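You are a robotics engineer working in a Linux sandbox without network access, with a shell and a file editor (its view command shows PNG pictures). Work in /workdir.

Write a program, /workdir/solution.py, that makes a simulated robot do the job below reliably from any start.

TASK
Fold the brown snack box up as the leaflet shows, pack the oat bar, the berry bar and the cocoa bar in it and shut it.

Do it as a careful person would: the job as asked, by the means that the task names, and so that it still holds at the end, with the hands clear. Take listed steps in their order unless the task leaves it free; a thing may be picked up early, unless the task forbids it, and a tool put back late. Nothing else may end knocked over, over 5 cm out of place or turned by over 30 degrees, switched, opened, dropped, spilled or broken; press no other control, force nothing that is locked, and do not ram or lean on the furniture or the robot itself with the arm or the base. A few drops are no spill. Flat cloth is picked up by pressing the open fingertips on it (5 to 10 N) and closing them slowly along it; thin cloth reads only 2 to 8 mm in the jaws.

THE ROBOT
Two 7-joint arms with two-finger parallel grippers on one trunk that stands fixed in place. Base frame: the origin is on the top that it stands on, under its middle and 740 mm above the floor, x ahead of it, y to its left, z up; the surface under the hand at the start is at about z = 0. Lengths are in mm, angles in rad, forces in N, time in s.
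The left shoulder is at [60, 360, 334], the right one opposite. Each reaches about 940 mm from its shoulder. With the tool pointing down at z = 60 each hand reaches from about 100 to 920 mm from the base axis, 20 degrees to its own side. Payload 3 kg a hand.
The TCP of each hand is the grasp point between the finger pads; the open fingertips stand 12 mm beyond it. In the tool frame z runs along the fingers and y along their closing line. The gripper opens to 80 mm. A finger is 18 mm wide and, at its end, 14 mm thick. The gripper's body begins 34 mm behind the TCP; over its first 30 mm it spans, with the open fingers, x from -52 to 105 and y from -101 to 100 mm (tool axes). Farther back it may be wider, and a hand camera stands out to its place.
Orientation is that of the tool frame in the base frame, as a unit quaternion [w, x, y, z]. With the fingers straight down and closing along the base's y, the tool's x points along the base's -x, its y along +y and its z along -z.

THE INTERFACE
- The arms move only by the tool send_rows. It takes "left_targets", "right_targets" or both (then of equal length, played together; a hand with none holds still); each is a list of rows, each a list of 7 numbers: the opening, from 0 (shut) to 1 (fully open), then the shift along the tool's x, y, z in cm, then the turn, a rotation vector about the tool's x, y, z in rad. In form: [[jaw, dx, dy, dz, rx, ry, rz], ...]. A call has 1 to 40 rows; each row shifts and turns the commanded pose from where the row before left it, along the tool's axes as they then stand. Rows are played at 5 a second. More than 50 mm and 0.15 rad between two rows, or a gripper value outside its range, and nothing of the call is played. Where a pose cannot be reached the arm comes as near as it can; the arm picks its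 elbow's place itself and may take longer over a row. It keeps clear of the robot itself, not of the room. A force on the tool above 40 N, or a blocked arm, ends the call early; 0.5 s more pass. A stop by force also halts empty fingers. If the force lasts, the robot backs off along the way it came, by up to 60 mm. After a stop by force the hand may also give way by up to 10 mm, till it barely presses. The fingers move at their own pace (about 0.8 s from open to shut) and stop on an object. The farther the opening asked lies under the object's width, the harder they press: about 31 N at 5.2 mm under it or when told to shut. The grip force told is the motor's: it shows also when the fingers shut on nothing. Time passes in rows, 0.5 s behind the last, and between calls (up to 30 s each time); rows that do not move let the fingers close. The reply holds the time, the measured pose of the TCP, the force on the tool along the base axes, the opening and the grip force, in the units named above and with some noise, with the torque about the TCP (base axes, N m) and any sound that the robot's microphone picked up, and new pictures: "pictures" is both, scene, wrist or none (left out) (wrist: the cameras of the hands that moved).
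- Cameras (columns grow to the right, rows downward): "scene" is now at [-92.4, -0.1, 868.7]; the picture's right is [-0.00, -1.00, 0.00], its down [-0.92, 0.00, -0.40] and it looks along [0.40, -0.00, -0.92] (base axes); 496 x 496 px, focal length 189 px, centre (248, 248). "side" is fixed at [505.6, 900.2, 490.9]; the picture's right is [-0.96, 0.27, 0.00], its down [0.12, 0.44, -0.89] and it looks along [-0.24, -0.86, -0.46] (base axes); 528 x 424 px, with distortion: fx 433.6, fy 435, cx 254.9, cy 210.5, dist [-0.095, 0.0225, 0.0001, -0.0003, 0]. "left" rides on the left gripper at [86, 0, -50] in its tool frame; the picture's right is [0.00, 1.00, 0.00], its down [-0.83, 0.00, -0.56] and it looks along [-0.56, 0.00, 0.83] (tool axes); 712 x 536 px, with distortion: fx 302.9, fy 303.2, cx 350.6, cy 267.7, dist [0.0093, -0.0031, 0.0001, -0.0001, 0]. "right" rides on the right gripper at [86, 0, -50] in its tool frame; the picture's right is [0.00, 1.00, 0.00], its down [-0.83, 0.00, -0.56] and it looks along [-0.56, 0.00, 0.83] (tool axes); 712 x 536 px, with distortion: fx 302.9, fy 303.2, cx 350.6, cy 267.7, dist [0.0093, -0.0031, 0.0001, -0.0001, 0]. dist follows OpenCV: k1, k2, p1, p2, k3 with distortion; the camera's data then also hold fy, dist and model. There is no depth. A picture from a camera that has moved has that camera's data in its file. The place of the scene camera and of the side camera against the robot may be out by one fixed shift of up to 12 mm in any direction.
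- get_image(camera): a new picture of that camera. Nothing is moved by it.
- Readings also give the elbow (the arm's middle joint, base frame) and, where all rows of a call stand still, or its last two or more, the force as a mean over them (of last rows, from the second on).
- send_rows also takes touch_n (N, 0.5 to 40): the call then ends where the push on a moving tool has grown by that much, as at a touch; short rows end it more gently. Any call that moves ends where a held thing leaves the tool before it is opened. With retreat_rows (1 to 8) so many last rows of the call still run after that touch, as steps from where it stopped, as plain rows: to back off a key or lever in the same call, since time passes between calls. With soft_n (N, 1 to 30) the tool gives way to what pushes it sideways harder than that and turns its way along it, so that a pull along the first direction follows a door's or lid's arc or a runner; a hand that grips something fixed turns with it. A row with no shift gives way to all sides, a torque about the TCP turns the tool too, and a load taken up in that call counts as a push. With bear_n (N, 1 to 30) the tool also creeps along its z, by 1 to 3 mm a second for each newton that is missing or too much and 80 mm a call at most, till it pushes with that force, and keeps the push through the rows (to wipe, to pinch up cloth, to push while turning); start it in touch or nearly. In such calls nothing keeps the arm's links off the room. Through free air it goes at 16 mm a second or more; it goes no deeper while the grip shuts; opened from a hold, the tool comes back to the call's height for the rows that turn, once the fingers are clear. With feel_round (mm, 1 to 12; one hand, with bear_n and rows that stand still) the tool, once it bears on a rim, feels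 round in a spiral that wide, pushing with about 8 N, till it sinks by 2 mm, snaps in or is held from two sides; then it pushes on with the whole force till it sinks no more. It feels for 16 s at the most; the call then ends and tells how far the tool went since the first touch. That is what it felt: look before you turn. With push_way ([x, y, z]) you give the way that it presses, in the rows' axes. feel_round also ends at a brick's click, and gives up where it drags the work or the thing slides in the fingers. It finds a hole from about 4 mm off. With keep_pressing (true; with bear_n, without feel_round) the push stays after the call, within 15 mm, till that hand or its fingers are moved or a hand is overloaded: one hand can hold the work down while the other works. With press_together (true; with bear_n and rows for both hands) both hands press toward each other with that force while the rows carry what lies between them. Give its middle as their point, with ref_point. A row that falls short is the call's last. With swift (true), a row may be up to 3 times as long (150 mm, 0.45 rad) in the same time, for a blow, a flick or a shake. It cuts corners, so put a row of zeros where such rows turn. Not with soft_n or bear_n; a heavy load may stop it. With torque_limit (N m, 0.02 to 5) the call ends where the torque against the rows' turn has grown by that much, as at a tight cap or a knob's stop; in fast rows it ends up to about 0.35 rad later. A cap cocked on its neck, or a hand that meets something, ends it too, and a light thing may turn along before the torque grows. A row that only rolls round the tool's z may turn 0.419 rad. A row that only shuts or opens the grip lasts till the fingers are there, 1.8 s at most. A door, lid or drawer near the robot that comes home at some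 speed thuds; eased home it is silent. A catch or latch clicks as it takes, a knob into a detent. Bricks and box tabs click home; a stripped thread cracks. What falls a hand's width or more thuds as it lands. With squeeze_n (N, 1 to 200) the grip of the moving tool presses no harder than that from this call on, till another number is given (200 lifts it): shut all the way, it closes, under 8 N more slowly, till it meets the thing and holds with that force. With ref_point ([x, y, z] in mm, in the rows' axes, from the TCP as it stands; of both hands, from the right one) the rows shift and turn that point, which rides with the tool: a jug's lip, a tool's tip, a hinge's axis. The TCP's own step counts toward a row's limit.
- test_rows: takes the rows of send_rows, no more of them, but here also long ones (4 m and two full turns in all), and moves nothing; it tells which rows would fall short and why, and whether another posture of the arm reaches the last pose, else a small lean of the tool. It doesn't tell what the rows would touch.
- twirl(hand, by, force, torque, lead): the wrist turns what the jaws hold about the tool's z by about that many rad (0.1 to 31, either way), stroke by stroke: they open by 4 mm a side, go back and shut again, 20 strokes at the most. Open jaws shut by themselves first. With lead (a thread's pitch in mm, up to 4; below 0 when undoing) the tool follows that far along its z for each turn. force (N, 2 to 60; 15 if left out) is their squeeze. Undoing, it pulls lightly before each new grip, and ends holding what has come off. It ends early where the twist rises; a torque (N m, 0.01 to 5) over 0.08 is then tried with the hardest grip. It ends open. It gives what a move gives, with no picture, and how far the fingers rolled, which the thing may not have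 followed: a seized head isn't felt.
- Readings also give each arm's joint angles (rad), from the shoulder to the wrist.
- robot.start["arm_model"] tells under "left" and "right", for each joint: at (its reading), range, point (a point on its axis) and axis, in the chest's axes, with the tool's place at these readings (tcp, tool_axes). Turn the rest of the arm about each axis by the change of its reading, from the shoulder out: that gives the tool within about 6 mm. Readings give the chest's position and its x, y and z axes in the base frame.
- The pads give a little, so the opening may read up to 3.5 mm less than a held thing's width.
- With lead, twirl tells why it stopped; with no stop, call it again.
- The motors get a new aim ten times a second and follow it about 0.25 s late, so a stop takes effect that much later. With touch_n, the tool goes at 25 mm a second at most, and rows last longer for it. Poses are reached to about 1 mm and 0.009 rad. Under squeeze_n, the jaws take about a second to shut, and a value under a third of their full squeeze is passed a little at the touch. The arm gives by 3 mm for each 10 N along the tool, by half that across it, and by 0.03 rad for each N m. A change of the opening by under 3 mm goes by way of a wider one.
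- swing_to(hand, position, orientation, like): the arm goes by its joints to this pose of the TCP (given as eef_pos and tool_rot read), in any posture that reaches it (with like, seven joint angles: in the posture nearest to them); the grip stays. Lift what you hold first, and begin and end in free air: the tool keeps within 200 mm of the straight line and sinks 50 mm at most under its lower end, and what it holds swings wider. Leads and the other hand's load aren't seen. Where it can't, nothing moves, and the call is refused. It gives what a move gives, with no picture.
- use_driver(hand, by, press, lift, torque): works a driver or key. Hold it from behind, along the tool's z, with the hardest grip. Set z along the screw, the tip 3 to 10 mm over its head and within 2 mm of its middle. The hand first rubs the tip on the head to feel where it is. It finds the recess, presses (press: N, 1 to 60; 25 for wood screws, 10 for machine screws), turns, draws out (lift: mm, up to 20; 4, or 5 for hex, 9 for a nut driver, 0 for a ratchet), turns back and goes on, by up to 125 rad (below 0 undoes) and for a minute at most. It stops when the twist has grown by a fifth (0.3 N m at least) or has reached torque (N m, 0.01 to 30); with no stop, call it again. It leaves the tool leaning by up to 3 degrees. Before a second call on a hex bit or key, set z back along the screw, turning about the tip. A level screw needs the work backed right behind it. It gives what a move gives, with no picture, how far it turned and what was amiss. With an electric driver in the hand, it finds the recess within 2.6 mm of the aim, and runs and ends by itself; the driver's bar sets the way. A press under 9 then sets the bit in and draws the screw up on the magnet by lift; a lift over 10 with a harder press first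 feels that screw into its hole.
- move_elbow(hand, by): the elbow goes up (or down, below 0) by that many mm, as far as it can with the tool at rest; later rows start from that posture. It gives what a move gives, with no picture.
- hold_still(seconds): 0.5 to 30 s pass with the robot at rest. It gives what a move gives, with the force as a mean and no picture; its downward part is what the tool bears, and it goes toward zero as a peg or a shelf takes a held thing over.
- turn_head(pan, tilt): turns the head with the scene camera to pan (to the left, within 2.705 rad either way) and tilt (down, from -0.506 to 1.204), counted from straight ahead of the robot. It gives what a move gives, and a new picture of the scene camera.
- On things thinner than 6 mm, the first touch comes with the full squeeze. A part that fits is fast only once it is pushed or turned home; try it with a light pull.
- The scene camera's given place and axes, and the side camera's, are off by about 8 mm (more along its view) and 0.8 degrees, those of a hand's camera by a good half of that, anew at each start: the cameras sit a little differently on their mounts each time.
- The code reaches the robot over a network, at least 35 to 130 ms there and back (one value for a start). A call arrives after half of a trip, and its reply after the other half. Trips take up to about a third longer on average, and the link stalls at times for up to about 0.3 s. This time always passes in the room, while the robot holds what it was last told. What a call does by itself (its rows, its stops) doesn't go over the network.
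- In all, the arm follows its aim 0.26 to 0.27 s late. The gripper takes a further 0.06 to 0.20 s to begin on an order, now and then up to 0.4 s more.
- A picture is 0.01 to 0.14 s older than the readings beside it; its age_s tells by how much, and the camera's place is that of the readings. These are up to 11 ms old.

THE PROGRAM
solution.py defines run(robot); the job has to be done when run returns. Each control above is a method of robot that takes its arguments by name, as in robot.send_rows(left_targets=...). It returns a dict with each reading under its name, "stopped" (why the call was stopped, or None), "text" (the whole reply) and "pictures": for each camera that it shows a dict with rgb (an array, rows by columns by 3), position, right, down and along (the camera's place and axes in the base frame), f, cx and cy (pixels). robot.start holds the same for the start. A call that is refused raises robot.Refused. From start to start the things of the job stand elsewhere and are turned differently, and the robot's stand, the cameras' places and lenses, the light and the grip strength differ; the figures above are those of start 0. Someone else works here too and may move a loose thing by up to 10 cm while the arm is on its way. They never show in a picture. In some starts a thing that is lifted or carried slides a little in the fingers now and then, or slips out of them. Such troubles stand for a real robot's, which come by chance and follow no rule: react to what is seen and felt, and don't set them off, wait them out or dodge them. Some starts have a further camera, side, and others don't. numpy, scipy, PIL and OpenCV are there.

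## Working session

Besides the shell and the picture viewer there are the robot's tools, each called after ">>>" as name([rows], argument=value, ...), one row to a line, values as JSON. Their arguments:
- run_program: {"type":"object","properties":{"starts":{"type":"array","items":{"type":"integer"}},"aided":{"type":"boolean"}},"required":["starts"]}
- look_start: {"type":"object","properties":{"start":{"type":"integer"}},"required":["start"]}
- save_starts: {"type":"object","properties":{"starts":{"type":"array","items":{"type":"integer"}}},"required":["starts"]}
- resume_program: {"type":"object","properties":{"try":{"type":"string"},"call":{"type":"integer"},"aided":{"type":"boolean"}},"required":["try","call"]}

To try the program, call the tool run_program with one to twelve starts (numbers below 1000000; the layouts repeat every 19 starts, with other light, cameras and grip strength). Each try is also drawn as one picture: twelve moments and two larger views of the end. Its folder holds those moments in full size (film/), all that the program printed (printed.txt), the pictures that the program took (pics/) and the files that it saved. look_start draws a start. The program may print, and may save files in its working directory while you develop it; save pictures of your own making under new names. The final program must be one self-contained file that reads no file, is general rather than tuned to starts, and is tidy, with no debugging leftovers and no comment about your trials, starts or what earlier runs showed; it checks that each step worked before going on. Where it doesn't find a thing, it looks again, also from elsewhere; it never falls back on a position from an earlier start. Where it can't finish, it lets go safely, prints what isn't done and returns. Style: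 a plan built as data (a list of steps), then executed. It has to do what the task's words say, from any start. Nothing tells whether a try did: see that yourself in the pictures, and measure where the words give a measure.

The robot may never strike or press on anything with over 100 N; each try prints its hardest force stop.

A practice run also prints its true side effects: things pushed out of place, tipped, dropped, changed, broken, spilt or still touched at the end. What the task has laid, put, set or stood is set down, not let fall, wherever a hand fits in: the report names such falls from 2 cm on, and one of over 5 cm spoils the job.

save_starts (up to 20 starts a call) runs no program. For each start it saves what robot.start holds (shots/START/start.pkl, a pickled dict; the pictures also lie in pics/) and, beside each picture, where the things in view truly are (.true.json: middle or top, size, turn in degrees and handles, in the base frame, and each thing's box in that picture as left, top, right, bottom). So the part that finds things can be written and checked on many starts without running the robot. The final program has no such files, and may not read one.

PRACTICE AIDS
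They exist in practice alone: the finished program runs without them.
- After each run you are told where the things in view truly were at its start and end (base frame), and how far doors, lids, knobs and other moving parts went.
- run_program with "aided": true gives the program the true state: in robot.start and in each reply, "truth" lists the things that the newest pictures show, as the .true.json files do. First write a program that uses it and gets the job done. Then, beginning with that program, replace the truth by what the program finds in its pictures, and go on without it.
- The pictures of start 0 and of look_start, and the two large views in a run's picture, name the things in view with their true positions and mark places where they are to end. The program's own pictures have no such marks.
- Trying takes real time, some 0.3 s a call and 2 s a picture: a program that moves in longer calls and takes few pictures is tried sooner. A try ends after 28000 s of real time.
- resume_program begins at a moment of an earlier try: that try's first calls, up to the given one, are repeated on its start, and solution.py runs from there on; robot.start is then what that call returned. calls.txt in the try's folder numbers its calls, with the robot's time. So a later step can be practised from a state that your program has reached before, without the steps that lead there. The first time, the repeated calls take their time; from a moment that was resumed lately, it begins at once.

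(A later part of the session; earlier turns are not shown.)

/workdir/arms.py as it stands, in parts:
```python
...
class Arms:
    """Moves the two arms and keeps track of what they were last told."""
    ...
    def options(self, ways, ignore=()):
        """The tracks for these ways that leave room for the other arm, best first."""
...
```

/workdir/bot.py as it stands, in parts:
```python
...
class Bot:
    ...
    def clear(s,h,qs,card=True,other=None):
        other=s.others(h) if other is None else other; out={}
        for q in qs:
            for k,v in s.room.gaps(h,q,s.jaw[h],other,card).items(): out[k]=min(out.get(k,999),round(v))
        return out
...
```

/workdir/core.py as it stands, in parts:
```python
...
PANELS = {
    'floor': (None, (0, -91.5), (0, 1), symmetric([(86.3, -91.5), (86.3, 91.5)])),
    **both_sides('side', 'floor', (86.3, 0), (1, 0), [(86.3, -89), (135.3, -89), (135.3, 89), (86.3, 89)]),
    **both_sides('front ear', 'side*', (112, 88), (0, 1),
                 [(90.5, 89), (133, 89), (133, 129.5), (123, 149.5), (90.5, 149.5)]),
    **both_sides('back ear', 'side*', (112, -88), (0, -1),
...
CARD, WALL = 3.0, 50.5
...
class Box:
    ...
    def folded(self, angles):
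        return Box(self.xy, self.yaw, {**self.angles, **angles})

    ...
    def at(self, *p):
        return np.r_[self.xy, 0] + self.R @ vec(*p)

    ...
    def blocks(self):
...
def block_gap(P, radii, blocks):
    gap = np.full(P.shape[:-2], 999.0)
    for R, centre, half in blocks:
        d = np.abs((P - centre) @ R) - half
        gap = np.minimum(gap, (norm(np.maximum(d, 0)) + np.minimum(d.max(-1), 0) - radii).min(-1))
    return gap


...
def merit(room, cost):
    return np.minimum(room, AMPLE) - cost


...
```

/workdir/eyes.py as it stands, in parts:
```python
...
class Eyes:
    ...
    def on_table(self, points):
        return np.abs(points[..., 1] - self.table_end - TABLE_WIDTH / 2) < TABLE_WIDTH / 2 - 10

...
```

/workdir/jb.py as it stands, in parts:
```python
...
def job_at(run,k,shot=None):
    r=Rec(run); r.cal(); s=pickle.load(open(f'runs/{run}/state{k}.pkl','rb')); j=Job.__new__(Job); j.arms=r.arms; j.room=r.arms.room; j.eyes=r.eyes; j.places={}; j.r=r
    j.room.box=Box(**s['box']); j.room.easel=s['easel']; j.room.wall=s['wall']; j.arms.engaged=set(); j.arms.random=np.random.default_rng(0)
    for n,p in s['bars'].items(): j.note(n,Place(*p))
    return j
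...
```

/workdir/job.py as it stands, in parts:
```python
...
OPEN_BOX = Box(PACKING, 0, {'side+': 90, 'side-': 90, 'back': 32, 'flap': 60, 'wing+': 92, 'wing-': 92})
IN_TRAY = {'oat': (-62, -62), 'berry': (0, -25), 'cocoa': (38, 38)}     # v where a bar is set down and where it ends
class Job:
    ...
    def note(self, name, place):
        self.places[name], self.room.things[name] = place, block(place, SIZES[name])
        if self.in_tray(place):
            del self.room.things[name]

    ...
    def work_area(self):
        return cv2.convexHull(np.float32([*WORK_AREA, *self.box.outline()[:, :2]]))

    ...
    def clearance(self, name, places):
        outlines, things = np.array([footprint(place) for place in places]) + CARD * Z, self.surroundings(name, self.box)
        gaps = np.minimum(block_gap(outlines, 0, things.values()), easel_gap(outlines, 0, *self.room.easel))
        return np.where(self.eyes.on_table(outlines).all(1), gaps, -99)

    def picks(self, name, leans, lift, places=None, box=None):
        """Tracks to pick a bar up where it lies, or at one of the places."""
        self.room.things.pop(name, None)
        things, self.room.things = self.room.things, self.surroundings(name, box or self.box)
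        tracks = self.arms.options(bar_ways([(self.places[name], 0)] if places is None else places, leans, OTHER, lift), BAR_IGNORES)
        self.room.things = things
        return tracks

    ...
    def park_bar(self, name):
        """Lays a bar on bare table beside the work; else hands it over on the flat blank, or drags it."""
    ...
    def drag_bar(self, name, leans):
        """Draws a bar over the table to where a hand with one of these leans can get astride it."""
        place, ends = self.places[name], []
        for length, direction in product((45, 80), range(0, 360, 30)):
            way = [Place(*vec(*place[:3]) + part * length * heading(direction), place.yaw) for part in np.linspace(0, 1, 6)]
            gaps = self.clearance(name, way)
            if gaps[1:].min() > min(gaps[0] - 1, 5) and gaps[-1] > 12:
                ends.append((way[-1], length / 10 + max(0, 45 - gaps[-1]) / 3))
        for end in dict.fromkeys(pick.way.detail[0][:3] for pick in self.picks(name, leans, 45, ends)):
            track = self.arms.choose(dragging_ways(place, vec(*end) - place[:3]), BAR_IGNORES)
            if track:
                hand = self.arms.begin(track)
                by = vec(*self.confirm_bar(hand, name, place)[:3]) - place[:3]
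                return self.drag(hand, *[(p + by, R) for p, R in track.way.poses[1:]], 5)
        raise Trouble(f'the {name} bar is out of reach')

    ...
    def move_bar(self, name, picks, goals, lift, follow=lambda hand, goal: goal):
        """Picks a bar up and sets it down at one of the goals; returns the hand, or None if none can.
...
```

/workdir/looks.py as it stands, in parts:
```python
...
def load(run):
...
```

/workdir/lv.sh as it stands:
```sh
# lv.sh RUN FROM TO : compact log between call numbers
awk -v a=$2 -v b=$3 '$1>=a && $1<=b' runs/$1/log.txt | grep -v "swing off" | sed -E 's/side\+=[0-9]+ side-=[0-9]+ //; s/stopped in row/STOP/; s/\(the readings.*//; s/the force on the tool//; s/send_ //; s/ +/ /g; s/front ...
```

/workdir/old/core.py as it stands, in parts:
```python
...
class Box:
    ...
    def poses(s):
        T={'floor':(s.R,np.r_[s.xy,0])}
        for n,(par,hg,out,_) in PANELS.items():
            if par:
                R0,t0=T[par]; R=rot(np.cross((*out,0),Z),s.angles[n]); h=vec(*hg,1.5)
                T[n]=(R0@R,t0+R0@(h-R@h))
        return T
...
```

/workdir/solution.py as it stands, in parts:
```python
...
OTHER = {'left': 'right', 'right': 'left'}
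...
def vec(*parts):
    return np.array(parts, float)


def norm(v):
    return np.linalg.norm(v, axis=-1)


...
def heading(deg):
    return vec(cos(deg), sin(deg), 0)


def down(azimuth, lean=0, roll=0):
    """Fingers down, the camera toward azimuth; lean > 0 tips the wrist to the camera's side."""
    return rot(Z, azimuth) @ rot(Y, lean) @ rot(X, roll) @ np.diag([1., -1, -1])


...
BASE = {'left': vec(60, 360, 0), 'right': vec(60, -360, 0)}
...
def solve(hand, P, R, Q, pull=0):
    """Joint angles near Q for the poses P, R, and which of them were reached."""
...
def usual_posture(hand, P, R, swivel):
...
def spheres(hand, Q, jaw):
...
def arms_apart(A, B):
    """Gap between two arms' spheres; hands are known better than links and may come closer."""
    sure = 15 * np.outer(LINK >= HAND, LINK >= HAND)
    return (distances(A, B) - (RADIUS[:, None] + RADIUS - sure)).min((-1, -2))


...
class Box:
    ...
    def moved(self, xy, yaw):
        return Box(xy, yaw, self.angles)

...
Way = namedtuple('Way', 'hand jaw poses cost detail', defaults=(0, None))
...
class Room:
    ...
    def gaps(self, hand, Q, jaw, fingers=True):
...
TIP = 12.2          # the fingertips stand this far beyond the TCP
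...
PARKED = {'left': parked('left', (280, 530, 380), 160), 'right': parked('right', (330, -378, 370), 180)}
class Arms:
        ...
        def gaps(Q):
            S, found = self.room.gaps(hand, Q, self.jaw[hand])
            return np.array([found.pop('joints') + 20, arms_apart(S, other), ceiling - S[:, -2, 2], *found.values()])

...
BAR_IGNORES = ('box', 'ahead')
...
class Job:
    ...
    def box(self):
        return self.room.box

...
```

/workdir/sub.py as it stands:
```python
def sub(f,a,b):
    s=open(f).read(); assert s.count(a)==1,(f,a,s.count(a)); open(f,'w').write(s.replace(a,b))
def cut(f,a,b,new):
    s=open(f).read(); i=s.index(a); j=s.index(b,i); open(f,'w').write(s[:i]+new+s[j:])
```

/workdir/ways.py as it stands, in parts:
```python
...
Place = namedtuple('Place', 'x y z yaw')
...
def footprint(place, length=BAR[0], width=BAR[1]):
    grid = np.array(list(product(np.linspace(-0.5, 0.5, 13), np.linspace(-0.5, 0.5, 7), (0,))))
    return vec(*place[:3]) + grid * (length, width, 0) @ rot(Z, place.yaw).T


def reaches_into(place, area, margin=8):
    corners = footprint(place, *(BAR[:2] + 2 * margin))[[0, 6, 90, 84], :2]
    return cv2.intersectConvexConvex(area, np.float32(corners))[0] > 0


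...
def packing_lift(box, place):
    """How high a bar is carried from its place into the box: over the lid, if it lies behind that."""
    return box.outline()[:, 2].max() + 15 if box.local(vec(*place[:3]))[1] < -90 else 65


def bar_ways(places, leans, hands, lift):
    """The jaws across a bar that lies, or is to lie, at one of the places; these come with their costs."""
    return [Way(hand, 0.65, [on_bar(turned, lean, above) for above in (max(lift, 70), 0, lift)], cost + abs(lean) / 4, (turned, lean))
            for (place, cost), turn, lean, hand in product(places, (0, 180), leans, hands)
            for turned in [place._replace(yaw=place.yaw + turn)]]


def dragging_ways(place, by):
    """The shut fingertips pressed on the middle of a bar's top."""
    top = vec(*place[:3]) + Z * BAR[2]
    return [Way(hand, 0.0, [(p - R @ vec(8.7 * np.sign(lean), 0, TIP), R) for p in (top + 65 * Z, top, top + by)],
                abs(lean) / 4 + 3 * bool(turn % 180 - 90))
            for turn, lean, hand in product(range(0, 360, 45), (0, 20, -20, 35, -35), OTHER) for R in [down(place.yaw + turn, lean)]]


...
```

View /workdir/pics/m.png

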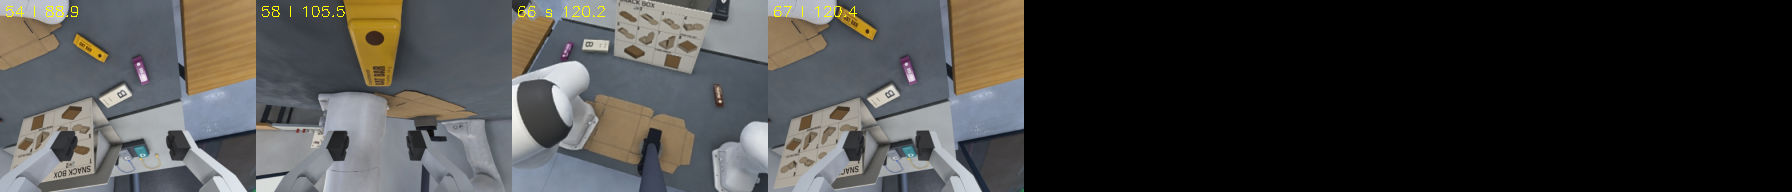

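```bash
cd /workdir; cmp solution.py old/c11/solution_a.py && echo tidy; cat > t11.py <<'E'
from jb import *
j=job_at('116_start19014',18); j.room.box=j.box.moved((315,33),0); p=j.places['oat']; print(p); j.room.things.pop('oat')
def ex(ways,ignore=BAR_IGNORES):
    out=[]
    for w in ways:
        best=None
        for sw in (0,.35,-.35,.7,-.7):
            P,R=(np.array([q[i] for q in w.poses]) for i in (0,1)); Q=usual_posture(w.hand,P[:1],R[:1],np.array([sw])); G={}
            for k in range(len(P)):
                Q,ok=solve(w.hand,P[k:k+1],R[k:k+1],Q,pull=0 if k else 8); S,g=j.room.gaps(w.hand,Q,w.jaw,False); wr=P[k]-207*R[k][:,2]-BASE[w.hand]
                g['cramped']=[max(norm(wr[:2])-245,wr[2]-470)]; g['reach']=[99 if ok[0] else -99]; g['other']=arms_apart(S,spheres(OTHER[w.hand],PARKED[OTHER[w.hand]][None],1)[0])
                for a,v in g.items():
                    if a not in ignore: G[a]=min(G.get(a,999),v[0])
            if best is None or min(G.values())>min(best[1].values())+.5: best=(sw,G)
        out.append((min(best[1].values()),w.hand,w.detail,best[0],{a:round(v) for a,v in best[1].items() if v<20}))
    for h in OTHER:
        for o in sorted([o for o in out if o[1]==h],key=lambda o:-o[0])[:5]: print(round(o[0]),*o[1:])
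for along in (0,35):
    top=vec(*p[:3])+Z*19+along*heading(p.yaw); by=60*heading(38)
    print('along',along)
    ex([Way(hand,0.0,[(q-R@vec(8.7*np.sign(lean),0,TIP),R) for q in (top+45*Z,top,top+by)],0,(turn,lean)) for turn,lean,hand in product(range(0,360,45),(0,20,-20,35,-35,50,-50),OTHER) for R in [down(p.yaw+turn,lean)]])
E
OMP_NUM_THREADS=1 python t11.py
```

```text
tidy
Place(x=np.float64(169.78566542178834), y=np.float64(451.7614062349555), z=np.float64(0.0), yaw=np.float64(38.26448951822297))
along 0
26 left (180, -50) 0 {}
15 left (225, -50) -0.7 {'joints': 15}
13 left (135, -50) 0.7 {'joints': 13}
-4 left (45, 50) 0 {'joints': 14, 'table': -4}
-4 left (0, 50) 0 {'table': -4, 'things': 3}
-52 right (90, -50) 0 {'other base': -52, 'other': -17}
-52 right (270, 50) 0 {'other base': -52, 'table': -4, 'other': -17}
-75 right (45, -35) 0 {'other base': -75, 'other': -41}
-75 right (225, 35) 0 {'other base': -75, 'other': -41}
-93 right (0, -35) 0.7 {'mast': 5, 'other base': -93, 'other': -77}
along 35
30 left (225, -50) 0 {}
30 left (135, -50) 0 {}
21 left (180, -50) 0 {}
9 left (180, -35) 0 {'joints': 9}
6 left (0, 35) 0 {'joints': 9, 'things': 6}
-59 right (225, 50) -0.7 {'other base': -59, 'table': -4, 'other': -19}
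-59 right (45, -50) -0.7 {'other base': -59, 'other': -19}
-99 right (0, 0) 0 {'other base': -12, 'reach': -99, 'other': -55}
-99 right (0, 20) 0 {'other base': -19, 'reach': -99, 'other': -75}
-99 right (0, -20) 0 {'mast': 11, 'other base': -65, 'reach': -99, 'other': -88}
```

```bash
cd /workdir; cat ev.py | head -50; ls -d runs/11[1236]_start* | sed 's/runs\///' | awk -F'start' '{printf "%s(%d) ",$0,$2%19}'
```

```text
import sys,glob,time
from looks import *
exec(''.join(open('/workdir/'+f).read() for f in('core.py','arms.py','ways.py','eyes.py')))
np.set_printoptions(suppress=True,precision=2,linewidth=200)
RUNS='100_start22 100_start24 100_start25 100_start26 100_start38 092_start20 092_start42 092_start46 092_start54 090_start23 090_start27 090_start35 090_start36 086_start21'.split()
def short(b): return f"({b.xy[0]:.1f},{b.xy[1]:.1f},{b.yaw:.1f}) "+' '.join(f"{n.replace('front ear','fe').replace('back ear','be')}={a:.0f}" for n,a in b.angles.items() if abs(a)>1.5)
class Rec:
    def __init__(s,run):
        s.run=run; s.shots,s.calls=load(run); s.arms=Arms.__new__(Arms); s.arms.room=Room(); s.eyes=Eyes(s.arms)
        c=s.first('find_leaflet'); s.views(c['ids'])
    def cal(s): s.eyes.mounts=(s.run<'109' and pickle.load(open('off.pkl','rb')).get(s.run)) or pickle.load(open(f'runs/{s.run}/mounts.pkl','rb')); s.eyes.table_end=s.first('find_wall')['out']+(32 if s.run<'101' else 0); s.eyes.offsets=dict(s.eyes.mounts); s.eyes.slack=.2
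    def know(s,c): s.arms.room.box=Box(**c['truth']['box']); s.arms.room.easel=c['truth']['easel']
    def first(s,fn): return next(c for c in s.calls if c['fn']==fn)
    def view(s,i):
        sh=s.shots[i]; s.arms.reply=sh['readings']; s.arms.jaw={h:s.arms.width(h)/80 for h in OTHER}; v=s.eyes.view(sh['camera'],pic(sh)); v.id=i; return v
    def views(s,ids): return [s.view(i) for i in ids]
def draw(v,pieces,signal='card',reach=3,z=2,mask=True):
    im=cv2.resize(v.picture['rgb'],None,fx=z,fy=z,interpolation=cv2.INTER_CUBIC)
    if mask:
        m=cv2.resize(np.uint8(v.robot<3000),None,fx=8*z,fy=8*z,interpolation=cv2.INTER_NEAREST)[:im.shape[0],:im.shape[1]]; cv2.drawContours(im,cv2.findContours(m,1,2)[0],-1,(0,200,255),1)
    if pieces:
        e=v.edges(pieces,signal,reach); R,t=(np.array([p[i] for p in pieces])[e.piece] for i in(1,2)); P=(R@e.local[...,None])[...,0]+t
        for px,f,c in zip(v.project(P)[0],e.free,e.contrast): cv2.circle(im,tuple(np.int32((px+.5)*z-.5)),max(1,z-0),((0,255,0) if c>.5 else (255,0,0)) if f else ((255,255,0) if c>.5 else (255,0,255)),-1)
    return label(im,str(getattr(v,'id','')))
111_start101(6) 111_start88(12) 111_start89(13) 111_start90(14) 111_start91(15) 111_start92(16) 111_start93(17) 111_start94(18) 111_start95(0) 111_start96(1) 111_start97(2) 111_start98(3) 112_start100(5) 112_start102(7) 112_start103(8) 112_start104(9) 112_start105(10) 112_start106(11) 112_start107(12) 112_start108(13) 112_start109(14) 112_start111(16) 112_start92(16) 112_start99(4) 113_start100(5) 113_start108(13) 113_start110(15) 113_start112(17) 113_start113(18) 113_start114(0) 113_start115(1) 113_start116(2) 113_start117(3) 113_start118(4) 113_start119(5) 113_start127(13) 116_start19000(0) 116_start19001(1) 116_start19002(2) 116_start19003(3) 116_start19005(5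) 116_start19006(6) 116_start19009(9) 116_start19011(11) 116_start19013(13) 116_start19014(14) 116_start19016(16) 116_start19017(17) 
```

```bash
cd /workdir; python - <<E
from sub import sub
sub('ways.py',"(0, 20, -20, 35, -35), OTHER)","(0, 20, -20, 35, -35, -50), OTHER)")
sub('job.py',"product((45, 80), range(0, 360, 30))","product((45, 80, 120), range(0, 360, 30))")
E
cat > t12.py <<'E'
from jb import *
import sys
LAY='116_start19000 116_start19001 116_start19002 116_start19003 113_start118 116_start19005 116_start19006 112_start102 112_start103 116_start19009 112_start105 116_start19011 112_start107 116_start19013 116_start19014 113_start110 116_start19016 116_start19017 113_start113'.split()
log=[]
Job.viewpoints=lambda s: iter([[]]); Eyes.bare=lambda s,v,P: s.on_table(P)&(block_gap(P[...,None,:],0,s.arms.room.box.blocks())>2)
Job.locate_bar=lambda s,n: s.note(n,s.places[n])
def mb(self,name,picks,goals,lift,follow=None):
    arms=self.arms
    puts = {(hand, lean): arms.options(bar_ways(goals, (lean,), (hand,), lift), BAR_IGNORES)[:40] for hand, lean in {(pick.way.hand, pick.way.detail[1]) for pick in picks}}
    pairs = [(merit(min(pick.room, put.room), pick.cost + put.cost + 4 * norm(put.Q[-1] - pick.Q[-1])), pick, put) for pick in picks for put in puts[pick.way.hand, pick.way.detail[1]]]
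    if not pairs: return None
    _,pick,put=max(pairs,key=lambda p:p[0]); g=put.way.detail[0]; log.append(f'{pick.way.hand[0]}{pick.way.detail[1]}/{pick.room:.0f}->{g.x:.0f},{g.y:.0f}'); self.note(name,g); return pick.way.hand
Job.move_bar=mb
def begin(s,t): log.append(f'{t.way.hand[0]} lean{np.degrees(np.arccos(-t.way.poses[0][1][2,2])):.0f}/{t.room:.0f}'); return t.way.hand
Arms.begin=begin; Job.confirm_bar=lambda s,h,n,p:p
def drag(s,h,a,b,f): p=s.places[s.cur]; d=b[0]-a[0]; s.note(s.cur,p._replace(x=p.x+d[0],y=p.y+d[1])); log.append(f'drag{d[:2].round()}')
Job.drag=drag
def setup(run):
    j=job_at(run,3); first={}
    for c in j.r.calls:
        for n,(p,t) in c['truth']['bars'].items(): first.setdefault(n,Place(*p))
    return j,first,j.box
def reset(j,first,flat):
    j.room.box=flat
    for n in IN_TRAY: j.note(n,first[n])
def valid(j,name,p):
    return j.clearance(name,[p])[0]>3 and min(norm(footprint(p)-BASE[h]).min() for h in OTHER)>76 and footprint(p)[:,0].max()<610 and block_gap(footprint(p)+Z,0,j.box.blocks())>0
def sim(j,name):
    log.clear(); j.cur=name
    try:
        for k in range(5):
            if not reaches_into(j.places[name],j.work_area()): break
            j.park_bar(name)
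        else: return False
        j.room.box=OPEN_BOX.folded({'front':90,'top':85,'inner':92,**{n:90 for n in PANELS if 'ear' in n}}); log.append('|')
        for k in range(5):
            lift=packing_lift(j.box,j.places[name])
            if j.move_bar(name,j.picks(name,(0,),lift),[(Place(*j.box.at(0,IN_TRAY[name][0],CARD),0),0)],lift): return True
            j.park_bar(name)
    except Trouble as t: log.append(str(t))
    return False
if __name__=='__main__':
    tot=hard=bad=0; fails=[]
    for L in range(int(sys.argv[1]),19,2):
        j,first,flat=setup(LAY[L]); rng=np.random.default_rng(L)
        for name in IN_TRAY:
            for _ in range(int(sys.argv[2])):
                reset(j,first,flat); d=rng.uniform(40,100)*heading(rng.uniform(0,360)); p=first[name]; p=Place(p.x+d[0],p.y+d[1],0,p.yaw+rng.uniform(-15,15)); j.note(name,p)
                if not valid(j,name,p): continue
                tot+=1
                if j.picks(name,(0,18,-18,36,-30),45): continue
                hard+=1
                if not sim(j,name): bad+=1; fails.append((L,name,tuple(p))); print(L,name,np.round(p),log,flush=True)
    print('total',tot,'hard',hard,'bad',bad); pickle.dump(fails,open(f'fails{sys.argv[1]}.pkl','wb'))
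E
export OMP_NUM_THREADS=1; (timeout 400 python t12.py 0 20 > o1.txt 2>&1 & timeout 400 python t12.py 1 20 > o2.txt 2>&1; wait); cut -c1-220 o1.txt o2.txt
```

```text
total 452 hard 47 bad 0
9 berry [142. 290.   0.  50.] ['the berry bar is out of reach']
9 berry [130. 283.   0.  32.] ['the berry bar is out of reach']
total 406 hard 38 bad 2
```

```bash
cd /workdir; cat > t13.py <<'E'
from t12 import *
src=open('t11.py').read(); exec(src[src.index('def ex'):src.index('for along')])
for L,name,p in pickle.load(open('fails1.pkl','rb')):
    j,first,flat=setup(LAY[L]); reset(j,first,flat); p=Place(*p); j.note(name,p); j.room.things.pop(name); print(p)
    top=vec(*p[:3])+Z*19; u=(top-BASE['left'])*(1,1,0); by=80*u/norm(u)
    ex([Way(hand,0.0,[(q-R@vec(8.7*np.sign(lean),0,TIP),R) for q in (top+65*Z,top,top+by)],0,(turn,lean)) for turn,lean,hand in product(range(0,360,45),(0,20,-20,35,-35,-50,-60),OTHER) for R in [down(p.yaw+turn,lean)]])
E
OMP_NUM_THREADS=1 python t13.py; sh lv.sh 116_start19016 488 530 150; sh lv.sh 116_start19016 86 92 150
```

```text
Place(x=np.float64(142.09146919962893), y=np.float64(289.5724075652856), z=0, yaw=50.45302695291288)
18 left (90, -60) 0 {'table': 18}
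16 left (45, -60) 0.7 {'joints': 16, 'table': 18}
15 left (135, -60) -0.7 {'joints': 15, 'table': 18}
3 left (90, -50) 0 {'joints': 3}
-6 left (45, -50) -0.7 {'joints': -6, 'itself': 20, 'cramped': 7}
6 right (90, -60) 0 {'other base': 6, 'table': 18}
1 right (135, -60) 0 {'other base': 1, 'table': 18}
-13 right (135, -50) 0 {'other base': -13, 'other': 19}
-14 right (90, -50) 0 {'other base': -14, 'other': 18}
-16 right (270, 35) 0 {'other base': -16, 'other': -2}
Place(x=np.float64(130.2847963963313), y=np.float64(282.67965455713835), z=0, yaw=31.872536305056713)
18 left (90, -60) 0 {'table': 18}
18 left (135, -60) -0.7 {'joints': 18, 'table': 18}
7 left (45, -60) 0 {'joints': 7, 'table': 18, 'cramped': 14}
1 left (90, -50) -0.7 {'joints': 1, 'itself': 19}
-4 left (135, -50) 0.7 {'joints': -4, 'itself': 20, 'cramped': 10}
2 right (90, -60) 0 {'other base': 2, 'table': 18}
0 right (135, -60) 0 {'other base': 0, 'table': 18, 'other': 19}
-17 right (135, -50) 0 {'other base': -17, 'other': 16}
-17 right (90, -50) 0 {'other base': -17, 'other': 9}
-19 right (270, 35) 0 {'other base': -19, 'other': 17}
 488 762.0 l [ 0.7 35.8 249.1] F [ 0.5 0.3 -0.2] w 40.0
 489 764.3 swing l [ 25.3 181.2 122.4] F [-0.1 -0.3 -0.3] w 40.0
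 489 764.3 begin 23 r[20,-118,90,-20]
 490 767.2 swing r [ 19.4 -121.9 81.5] F [0.9 0.2 0.1] w 79.9 | hold [ 0.3 -0.1 0.2] dq 0.002
 492 767.2 fit_box [121, 122] (282.5,-58.6,0.3) fe+=92 fe-=83 be+=86 be-=84 front=38 top=33 inner=17 err [0.1 0.7] 0.1 top-15 inner+15 [0.99] 1.1s
 493 769.7 r [ 20.1 -123.5 23.4] F [ 0.3 0.1 -0.2] w 79.9
 494 771.8 r [ 19.7 -123.4 17.4] F [-0.4 -0.2 7.5] w 80.0 bear_n=7
 495 772.7 r [ 19.7 -123.3 17.3] F [-4.5 -2.8 14.5] w 80.0
 496 773.5 r [ 19.7 -123.3 17.2] F [-3.8 -1.7 18.8] w 80.0
 497 774.2 l [ 23.2 180.5 85.2] F [-0.4 0. -0.2] w 40.0 | hold [-4.9 -2.3 19.5] dq 0.000
 498 778.2 l [26.8 87.1 64.9] F [-0.3 -0.3 2.5] w 40.0 | hold [-3.8 -1.9 19.4] dq 0.002
 499 779.2 l [25.7 95. 64. ] F [ 1.6 -0. 2.8] w 57.8 | hold [-4. -2.1 17.7] dq 0.002
 500 781.2 l [26.6 82.8 55.7] F [ 0. 6.9 15.9] w 29.0 | hold [-1.7 1. 18.1] dq 0.004
 501 782.3 l [26.9 81.1 55.2] F [ 1.3 -0.1 2.1] w 31.0 | hold [ 0.7 0.6 -0.4] dq 0.005 STOP 3 (left hand): passed its limit at 45 N 
 501 782.3 !! TROUBLE the left hand was stopped: STOP 3 (left hand): passed its limit at 45 N 
 502 783.6 l [26.9 82. 84.3] F [0.1 1.2 0.7] w 31.6 | hold [0.1 0.4 2. ] dq 0.002
 503 784.4 r [ 19.7 -121.6 31.3] F [0.3 0.2 1.1] w 79.7
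 504 785.3 r [ 20.4 -123.2 83.3] F [-0.3 -0.1 -0.2] w 79.7
 505 788.3 swing r [ 45. -320.6 370.7] F [ 1.2 -0.3 -0.5] w 79.7
 506 789.6 l [27. 82.1 84.4] F [-0.7 0.1 0.5] w 80.2
 507 791.6 swing l [ 58.2 75.3 249. ] F [0.3 0.1 0.3] w 80.2
 509 791.6 fit_box [123, 124] (282.7,-58.5,0.4) fe+=92 fe-=82 be+=86 be-=84 front=42 top=60 inner=7 err [-0.1 0.1] 0.2 top+10 inner-6 [1.00] 1.1s
 509 791.6 begin 26 l[25,180]
 510 794.3 l [ 58.1 75.2 249.2] F [-1.1 1. -0.6] w 39.7
 511 796.2 swing l [ 24.9 181. 122.1] F [0.1 0.6 0.8] w 39.7
 511 796.2 begin 22 r[20,-118,90,-20]
 512 799.1 swing r [ 20.1 -122.3 81.4] F [-0.1 -0.5 -0.3] w 79.7 | hold [-0.4 0.7 1.2] dq 0.004
 514 799.1 fit_box [125, 126] (282.8,-58.5,0.3) fe+=92 fe-=82 be+=87 be-=85 front=45 top=21 inner=51 err [-0. 0.] 0.2 top-29 inner+38 [0.99] 1.6s
 515 801.8 r [ 18.5 -123.2 22.6] F [ 0.2 0.1 -0.5] w 79.7
 516 804.0 r [ 18.2 -123.5 17.3] F [-1.4 0.2 7.7] w 79.7 bear_n=7
 517 804.8 r [ 18.2 -123.5 17.3] F [-1.2 1.4 11.7] w 79.7
 518 805.5 r [ 18.2 -123.5 17.1] F [-1.1 1.5 18.9] w 79.7
 519 806.5 l [ 25.4 164.5 87.6] F [ 0.5 -0.5 0. ] w 44.1 | hold [-1.3 1.9 18.8] dq 0.000
 520 812.0 l [24.6 82.1 52.4] F [-0.1 0.2 5.8] w 28.3 | hold [-0.7 0.4 18.5] dq 0.000
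 521 814.2 l [24.8 78.2 23.6] F [1.6 0.2 2.7] w 30.4 | hold [-2.4 1. 18.4] dq 0.000
 522 815.4 l [24.9 81.1 23. ] F [-0.9 -2.5 -0.5] w 25.4 | hold [-2.3 0.7 18.8] dq 0.000
 523 817.1 l [24.9 84.2 24.3] F [-0.6 -6.2 0.7] w 19.5 | hold [-0.7 1.7 18.4] dq 0.002
 524 818.3 l [25.4 87.4 25.9] F [-0.3 -5. 1.6] w 12.4 | hold [-0.2 2.6 18.5] dq 0.002
 525 820.1 l [25.1 89.2 25.8] F [-0.3 -0.6 -0.6] w 9.0 | hold [-2.1 2.3 17.9] dq 0.002
 526 821.5 l [24.7 89.2 25.9] F [ 2.2 -1.8 -0.4] w 9.0 | hold [-1.3 2.5 18.6] dq 0.002
 527 822.8 l [24.7 89. 25.9] F [ 2.2 -2.2 -0.6] w 9.4 squeeze_n=6 | hold [-1.8 2.7 18.3] dq 0.001
 528 826.1 l [25. 89. 16.4] F [-1.7 4.1 25.3] w 9.5 bear_n=24 | hold [-1.3 1.7 18.7] dq 0.000 heard: click, click
 529 828.8 l [25. 89. 16.6] F [-0.1 -1.2 -0.1] w 15.3 squeeze_n=6 | hold [-1.1 2. 18.8] dq 0.000
 530 831.3 l [25. 87.6 15.8] F [-4.9 5.2 24.4] w 15.3 bear_n=24 | hold [-0.9 1. 18. ] dq 0.001
 86 126.8 swing r [401.3 -8.2 284.8] F [ 0.2 -0.6 0.2] w 52.1
 86 126.8 REFUSED swing_to it found no way there; nothing moved
 86 126.8 REFUSED swing_to it found no way there; nothing moved
 87 127.9 swing r [401.1 -8.4 344.3] F [ 0.2 -0.8 0.1] w 52.1
 87 127.9 REFUSED swing_to it found no way there; nothing moved
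 87 127.9 REFUSED swing_to it found no way there; nothing moved
 88 129.1 swing r [402.1 -9.2 402.9] F [0.5 0.2 0.7] w 52.1
 88 129.1 REFUSED swing_to it found no way there; nothing moved
 88 129.1 REFUSED swing_to it found no way there; nothing moved
 89 130.3 swing r [402.4 -9.4 463. ] F [ 0.2 -0.2 -0.9] w 52.1
 89 130.3 REFUSED swing_to it found no way there; nothing moved
 89 130.3 REFUSED swing_to it found no way there; nothing moved
 90 131.5 swing r [401.8 -9.2 523.4] F [ 0.2 -0.2 -0.1] w 52.1
 90 131.5 REFUSED swing_to it found no way there; nothing moved
 90 131.5 REFUSED swing_to it found no way there; nothing moved
 90 131.5 !! TROUBLE no free way for the right arm
 91 134.2 swing r [ 462.1 -424. 370.4] F [-0.7 0.4 0. ] w 52.1
```

```bash
cd /workdir && ls && cmp solution.py old/c11/solution_a.py && echo same; grep -n "dragging_ways" -A32 ways.py | head -90; grep -n "def drag_bar" -A70 job.py; cat mk.sh mkfinal.sh mkdev.sh
```

```text
arms.py
bot.py
bt.py
col.py
cols.pkl
core.py
dbg.py
dev.py
dry.py
dryall.sh
e.py
e1.py
e2.py
e3.py
e4.py
e5.py
e6.py
endv.py
ev.py
ev2.py
eyes.py
eyes_old.py
fails0.pkl
fails1.pkl
jb.py
job.py
job_aided.py
kin.py
lay.py
lay2.py
lg.sh
lib0.py
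looks.py
lv.sh
mg.py
mk.sh
mkdev.sh
mkfinal.sh
mont.py
mv.py
o0
o1
o1.txt
o19.py
o2.txt
off.pkl
old
ops.py
ov.py
ov2.py
p1.py
p2.py
p3.py
p4.py
panda.py
pics
raw.py
res.py
runs
s1.py
s10.py
s11.py
s12.py
s2.py
s3.py
s4.py
s5.py
s6.py
s7.py
s8.py
s9.py
scan.py
shots
slips.py
solution.py
st.py
st2.py
start0
stn.py
sub.py
t.py
t1.py
t10.py
t11.py
t12.py
t13.py
t2.py
t3.py
t4.py
t5.py
t6.py
t7.py
t71.py
t8.py
t9.py
tall.py
tb2.py
tbar.py
tcal.py
tfork.py
tips.py
tleaf.py
tnoexp.py
tr.py
tri.py
ub.pkl
ub.py
ways.py
x_roll.txt
same
337:def dragging_ways(place, by):
338-    """The shut fingertips pressed on the middle of a bar's top."""
339-    top = vec(*place[:3]) + Z * BAR[2]
340-    return [Way(hand, 0.0, [(p - R @ vec(8.7 * np.sign(lean), 0, TIP), R) for p in (top + 65 * Z, top, top + by)],
341-                abs(lean) / 4 + 3 * bool(turn % 180 - 90))
342-            for turn, lean, hand in product(range(0, 360, 45), (0, 20, -20, 35, -35, -50), OTHER) for R in [down(place.yaw + turn, lean)]]
343-
344-
345-def viewing_ways(target, distance, hands):
346-    """Ways to have a hand's camera look at the target from that far, best from straight above."""
347-    return [Way(hand, 1.0, [(target - R @ (distance * vec(-sin(24), 0, cos(24)) + vec(86, 0, -50)), R)], (lean + 24) / 2, az)
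348-            for hand, az, lean in product(hands, range(0, 360, 30), (-24, -5, 15)) for R in [down(az, lean)]]
272:    def drag_bar(self, name, leans):
273-        """Draws a bar over the table to where a hand with one of these leans can get astride it."""
274-        place, ends = self.places[name], []
275-        for length, direction in product((45, 80, 120), range(0, 360, 30)):
276-            way = [Place(*vec(*place[:3]) + part * length * heading(direction), place.yaw) for part in np.linspace(0, 1, 6)]
277-            gaps = self.clearance(name, way)
278-            if gaps[1:].min() > min(gaps[0] - 1, 5) and gaps[-1] > 12:
279-                ends.append((way[-1], length / 10 + max(0, 45 - gaps[-1]) / 3))
280-        for end in dict.fromkeys(pick.way.detail[0][:3] for pick in self.picks(name, leans, 45, ends)):
281-            track = self.arms.choose(dragging_ways(place, vec(*end) - place[:3]), BAR_IGNORES)
282-            if track:
283-                hand = self.arms.begin(track)
284-                by = vec(*self.confirm_bar(hand, name, place)[:3]) - place[:3]
285-                return self.drag(hand, *[(p + by, R) for p, R in track.way.poses[1:]], 5)
286-        raise Trouble(f'the {name} bar is out of reach')
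287-
288-    def confirm_bar(self, hand, name, place):
289-        views = self.eyes.take(hand)
290-        seen = self.eyes.find_thing(views, name) or self.eyes.fit_thing(views, name, [(place.x, place.y, place.yaw)], 35, 0.5)
291-        if seen is None:
292-            self.arms.shun(hand)
293-        if seen is None or norm(vec(*seen[:2]) - place[:2]) > 30 or abs(wrap(seen.yaw - place.yaw, 180)) > 20:
294-            raise Trouble(f'the {name} bar is not where it was')
295-        return seen._replace(yaw=place.yaw + wrap(seen.yaw - place.yaw, 180))
296-
297-    def move_bar(self, name, picks, goals, lift, follow=lambda hand, goal: goal):
298-        """Picks a bar up and sets it down at one of the goals; returns the hand, or None if none can.
299-
300-        Over the goal, follow gives its exact place; if that is None, the bar is taken back."""
301-        arms = self.arms
302-        puts = {(hand, lean): arms.options(bar_ways(goals, (lean,), (hand,), lift), BAR_IGNORES)[:40]
303-                for hand, lean in {(pick.way.hand, pick.way.detail[1]) for pick in picks}}
304-        pairs = [(merit(min(pick.room, put.room), pick.cost + put.cost + 4 * norm(put.Q[-1] - pick.Q[-1])), pick, put)
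305-                 for pick in picks for put in puts[pick.way.hand, pick.way.detail[1]]]
306-        if not pairs:
307-            return None
308-        _, pick, put = max(pairs, key=lambda pair: pair[0])
309-        hand, (start, lean) = pick.way.hand, pick.way.detail
310-        arms.park(OTHER[hand])
311-        arms.begin(pick)
312-        start, goal = self.confirm_bar(hand, name, start), put.way.detail[0]
313-        arms.move(hand, on_bar(start, lean, 40))
314-        arms.move(hand, on_bar(start, lean), touch_n=4, may_stop=True)
315-        arms.grip(hand, 0.0, squeeze_n=16)
316-        self.room.carrier = hand
317-        self.check_held(hand, name)
318-        arms.move(hand, on_bar(start, lean, lift), step=20)
319-        self.check_held(hand, name)
320-        arms.glide(hand, put.Q[-1])
321-        goal = follow(hand, goal)
322-        if goal is None:
323-            arms.glide(hand, pick.Q[-1])
324-            goal = start
325-        self.check_held(hand, name)
326-        arms.move(hand, on_bar(goal, lean, lift), on_bar(goal, lean, 24), step=20)
327-        arms.move(hand, on_bar(goal, lean, -1), touch_n=3, may_stop=True)
328-        self.set_down(hand)
329-        self.note(name, goal)
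330-        return hand
331-
332-    def check_held(self, hand, name):
333-        if self.arms.width(hand) < 12:
334-            raise Trouble(f'the {name} bar is not in the fingers')
335-
336-    def set_down(self, hand):
337-        self.room.carrier = None
338-        self.arms.grip(hand, min(1.0, (max(self.arms.width(hand), 34) + 12) / 80), squeeze_n=200)
339-        self.arms.rise(hand)
340-
341-    def bring(self, goal):
342-        """Takes the box to where both hands can work on it; with a wall to grip, that goes exactly."""
cat core.py arms.py ways.py $EYES job.py dbg.py > solution.py; cat >> solution.py
cat core.py arms.py ways.py eyes.py job.py > solution.py
python -c "import solution" && python -m pyflakes solution.py 2>/dev/null | head; wc -l solution.py; date
EYES=eyes.py sh mk.sh <<E
def run(robot): dev_run(robot, Eyes)
E
python -c "import solution" && rm -f log.txt looks*.pkl; python -m pyflakes solution.py 2>/dev/null | head; date
```

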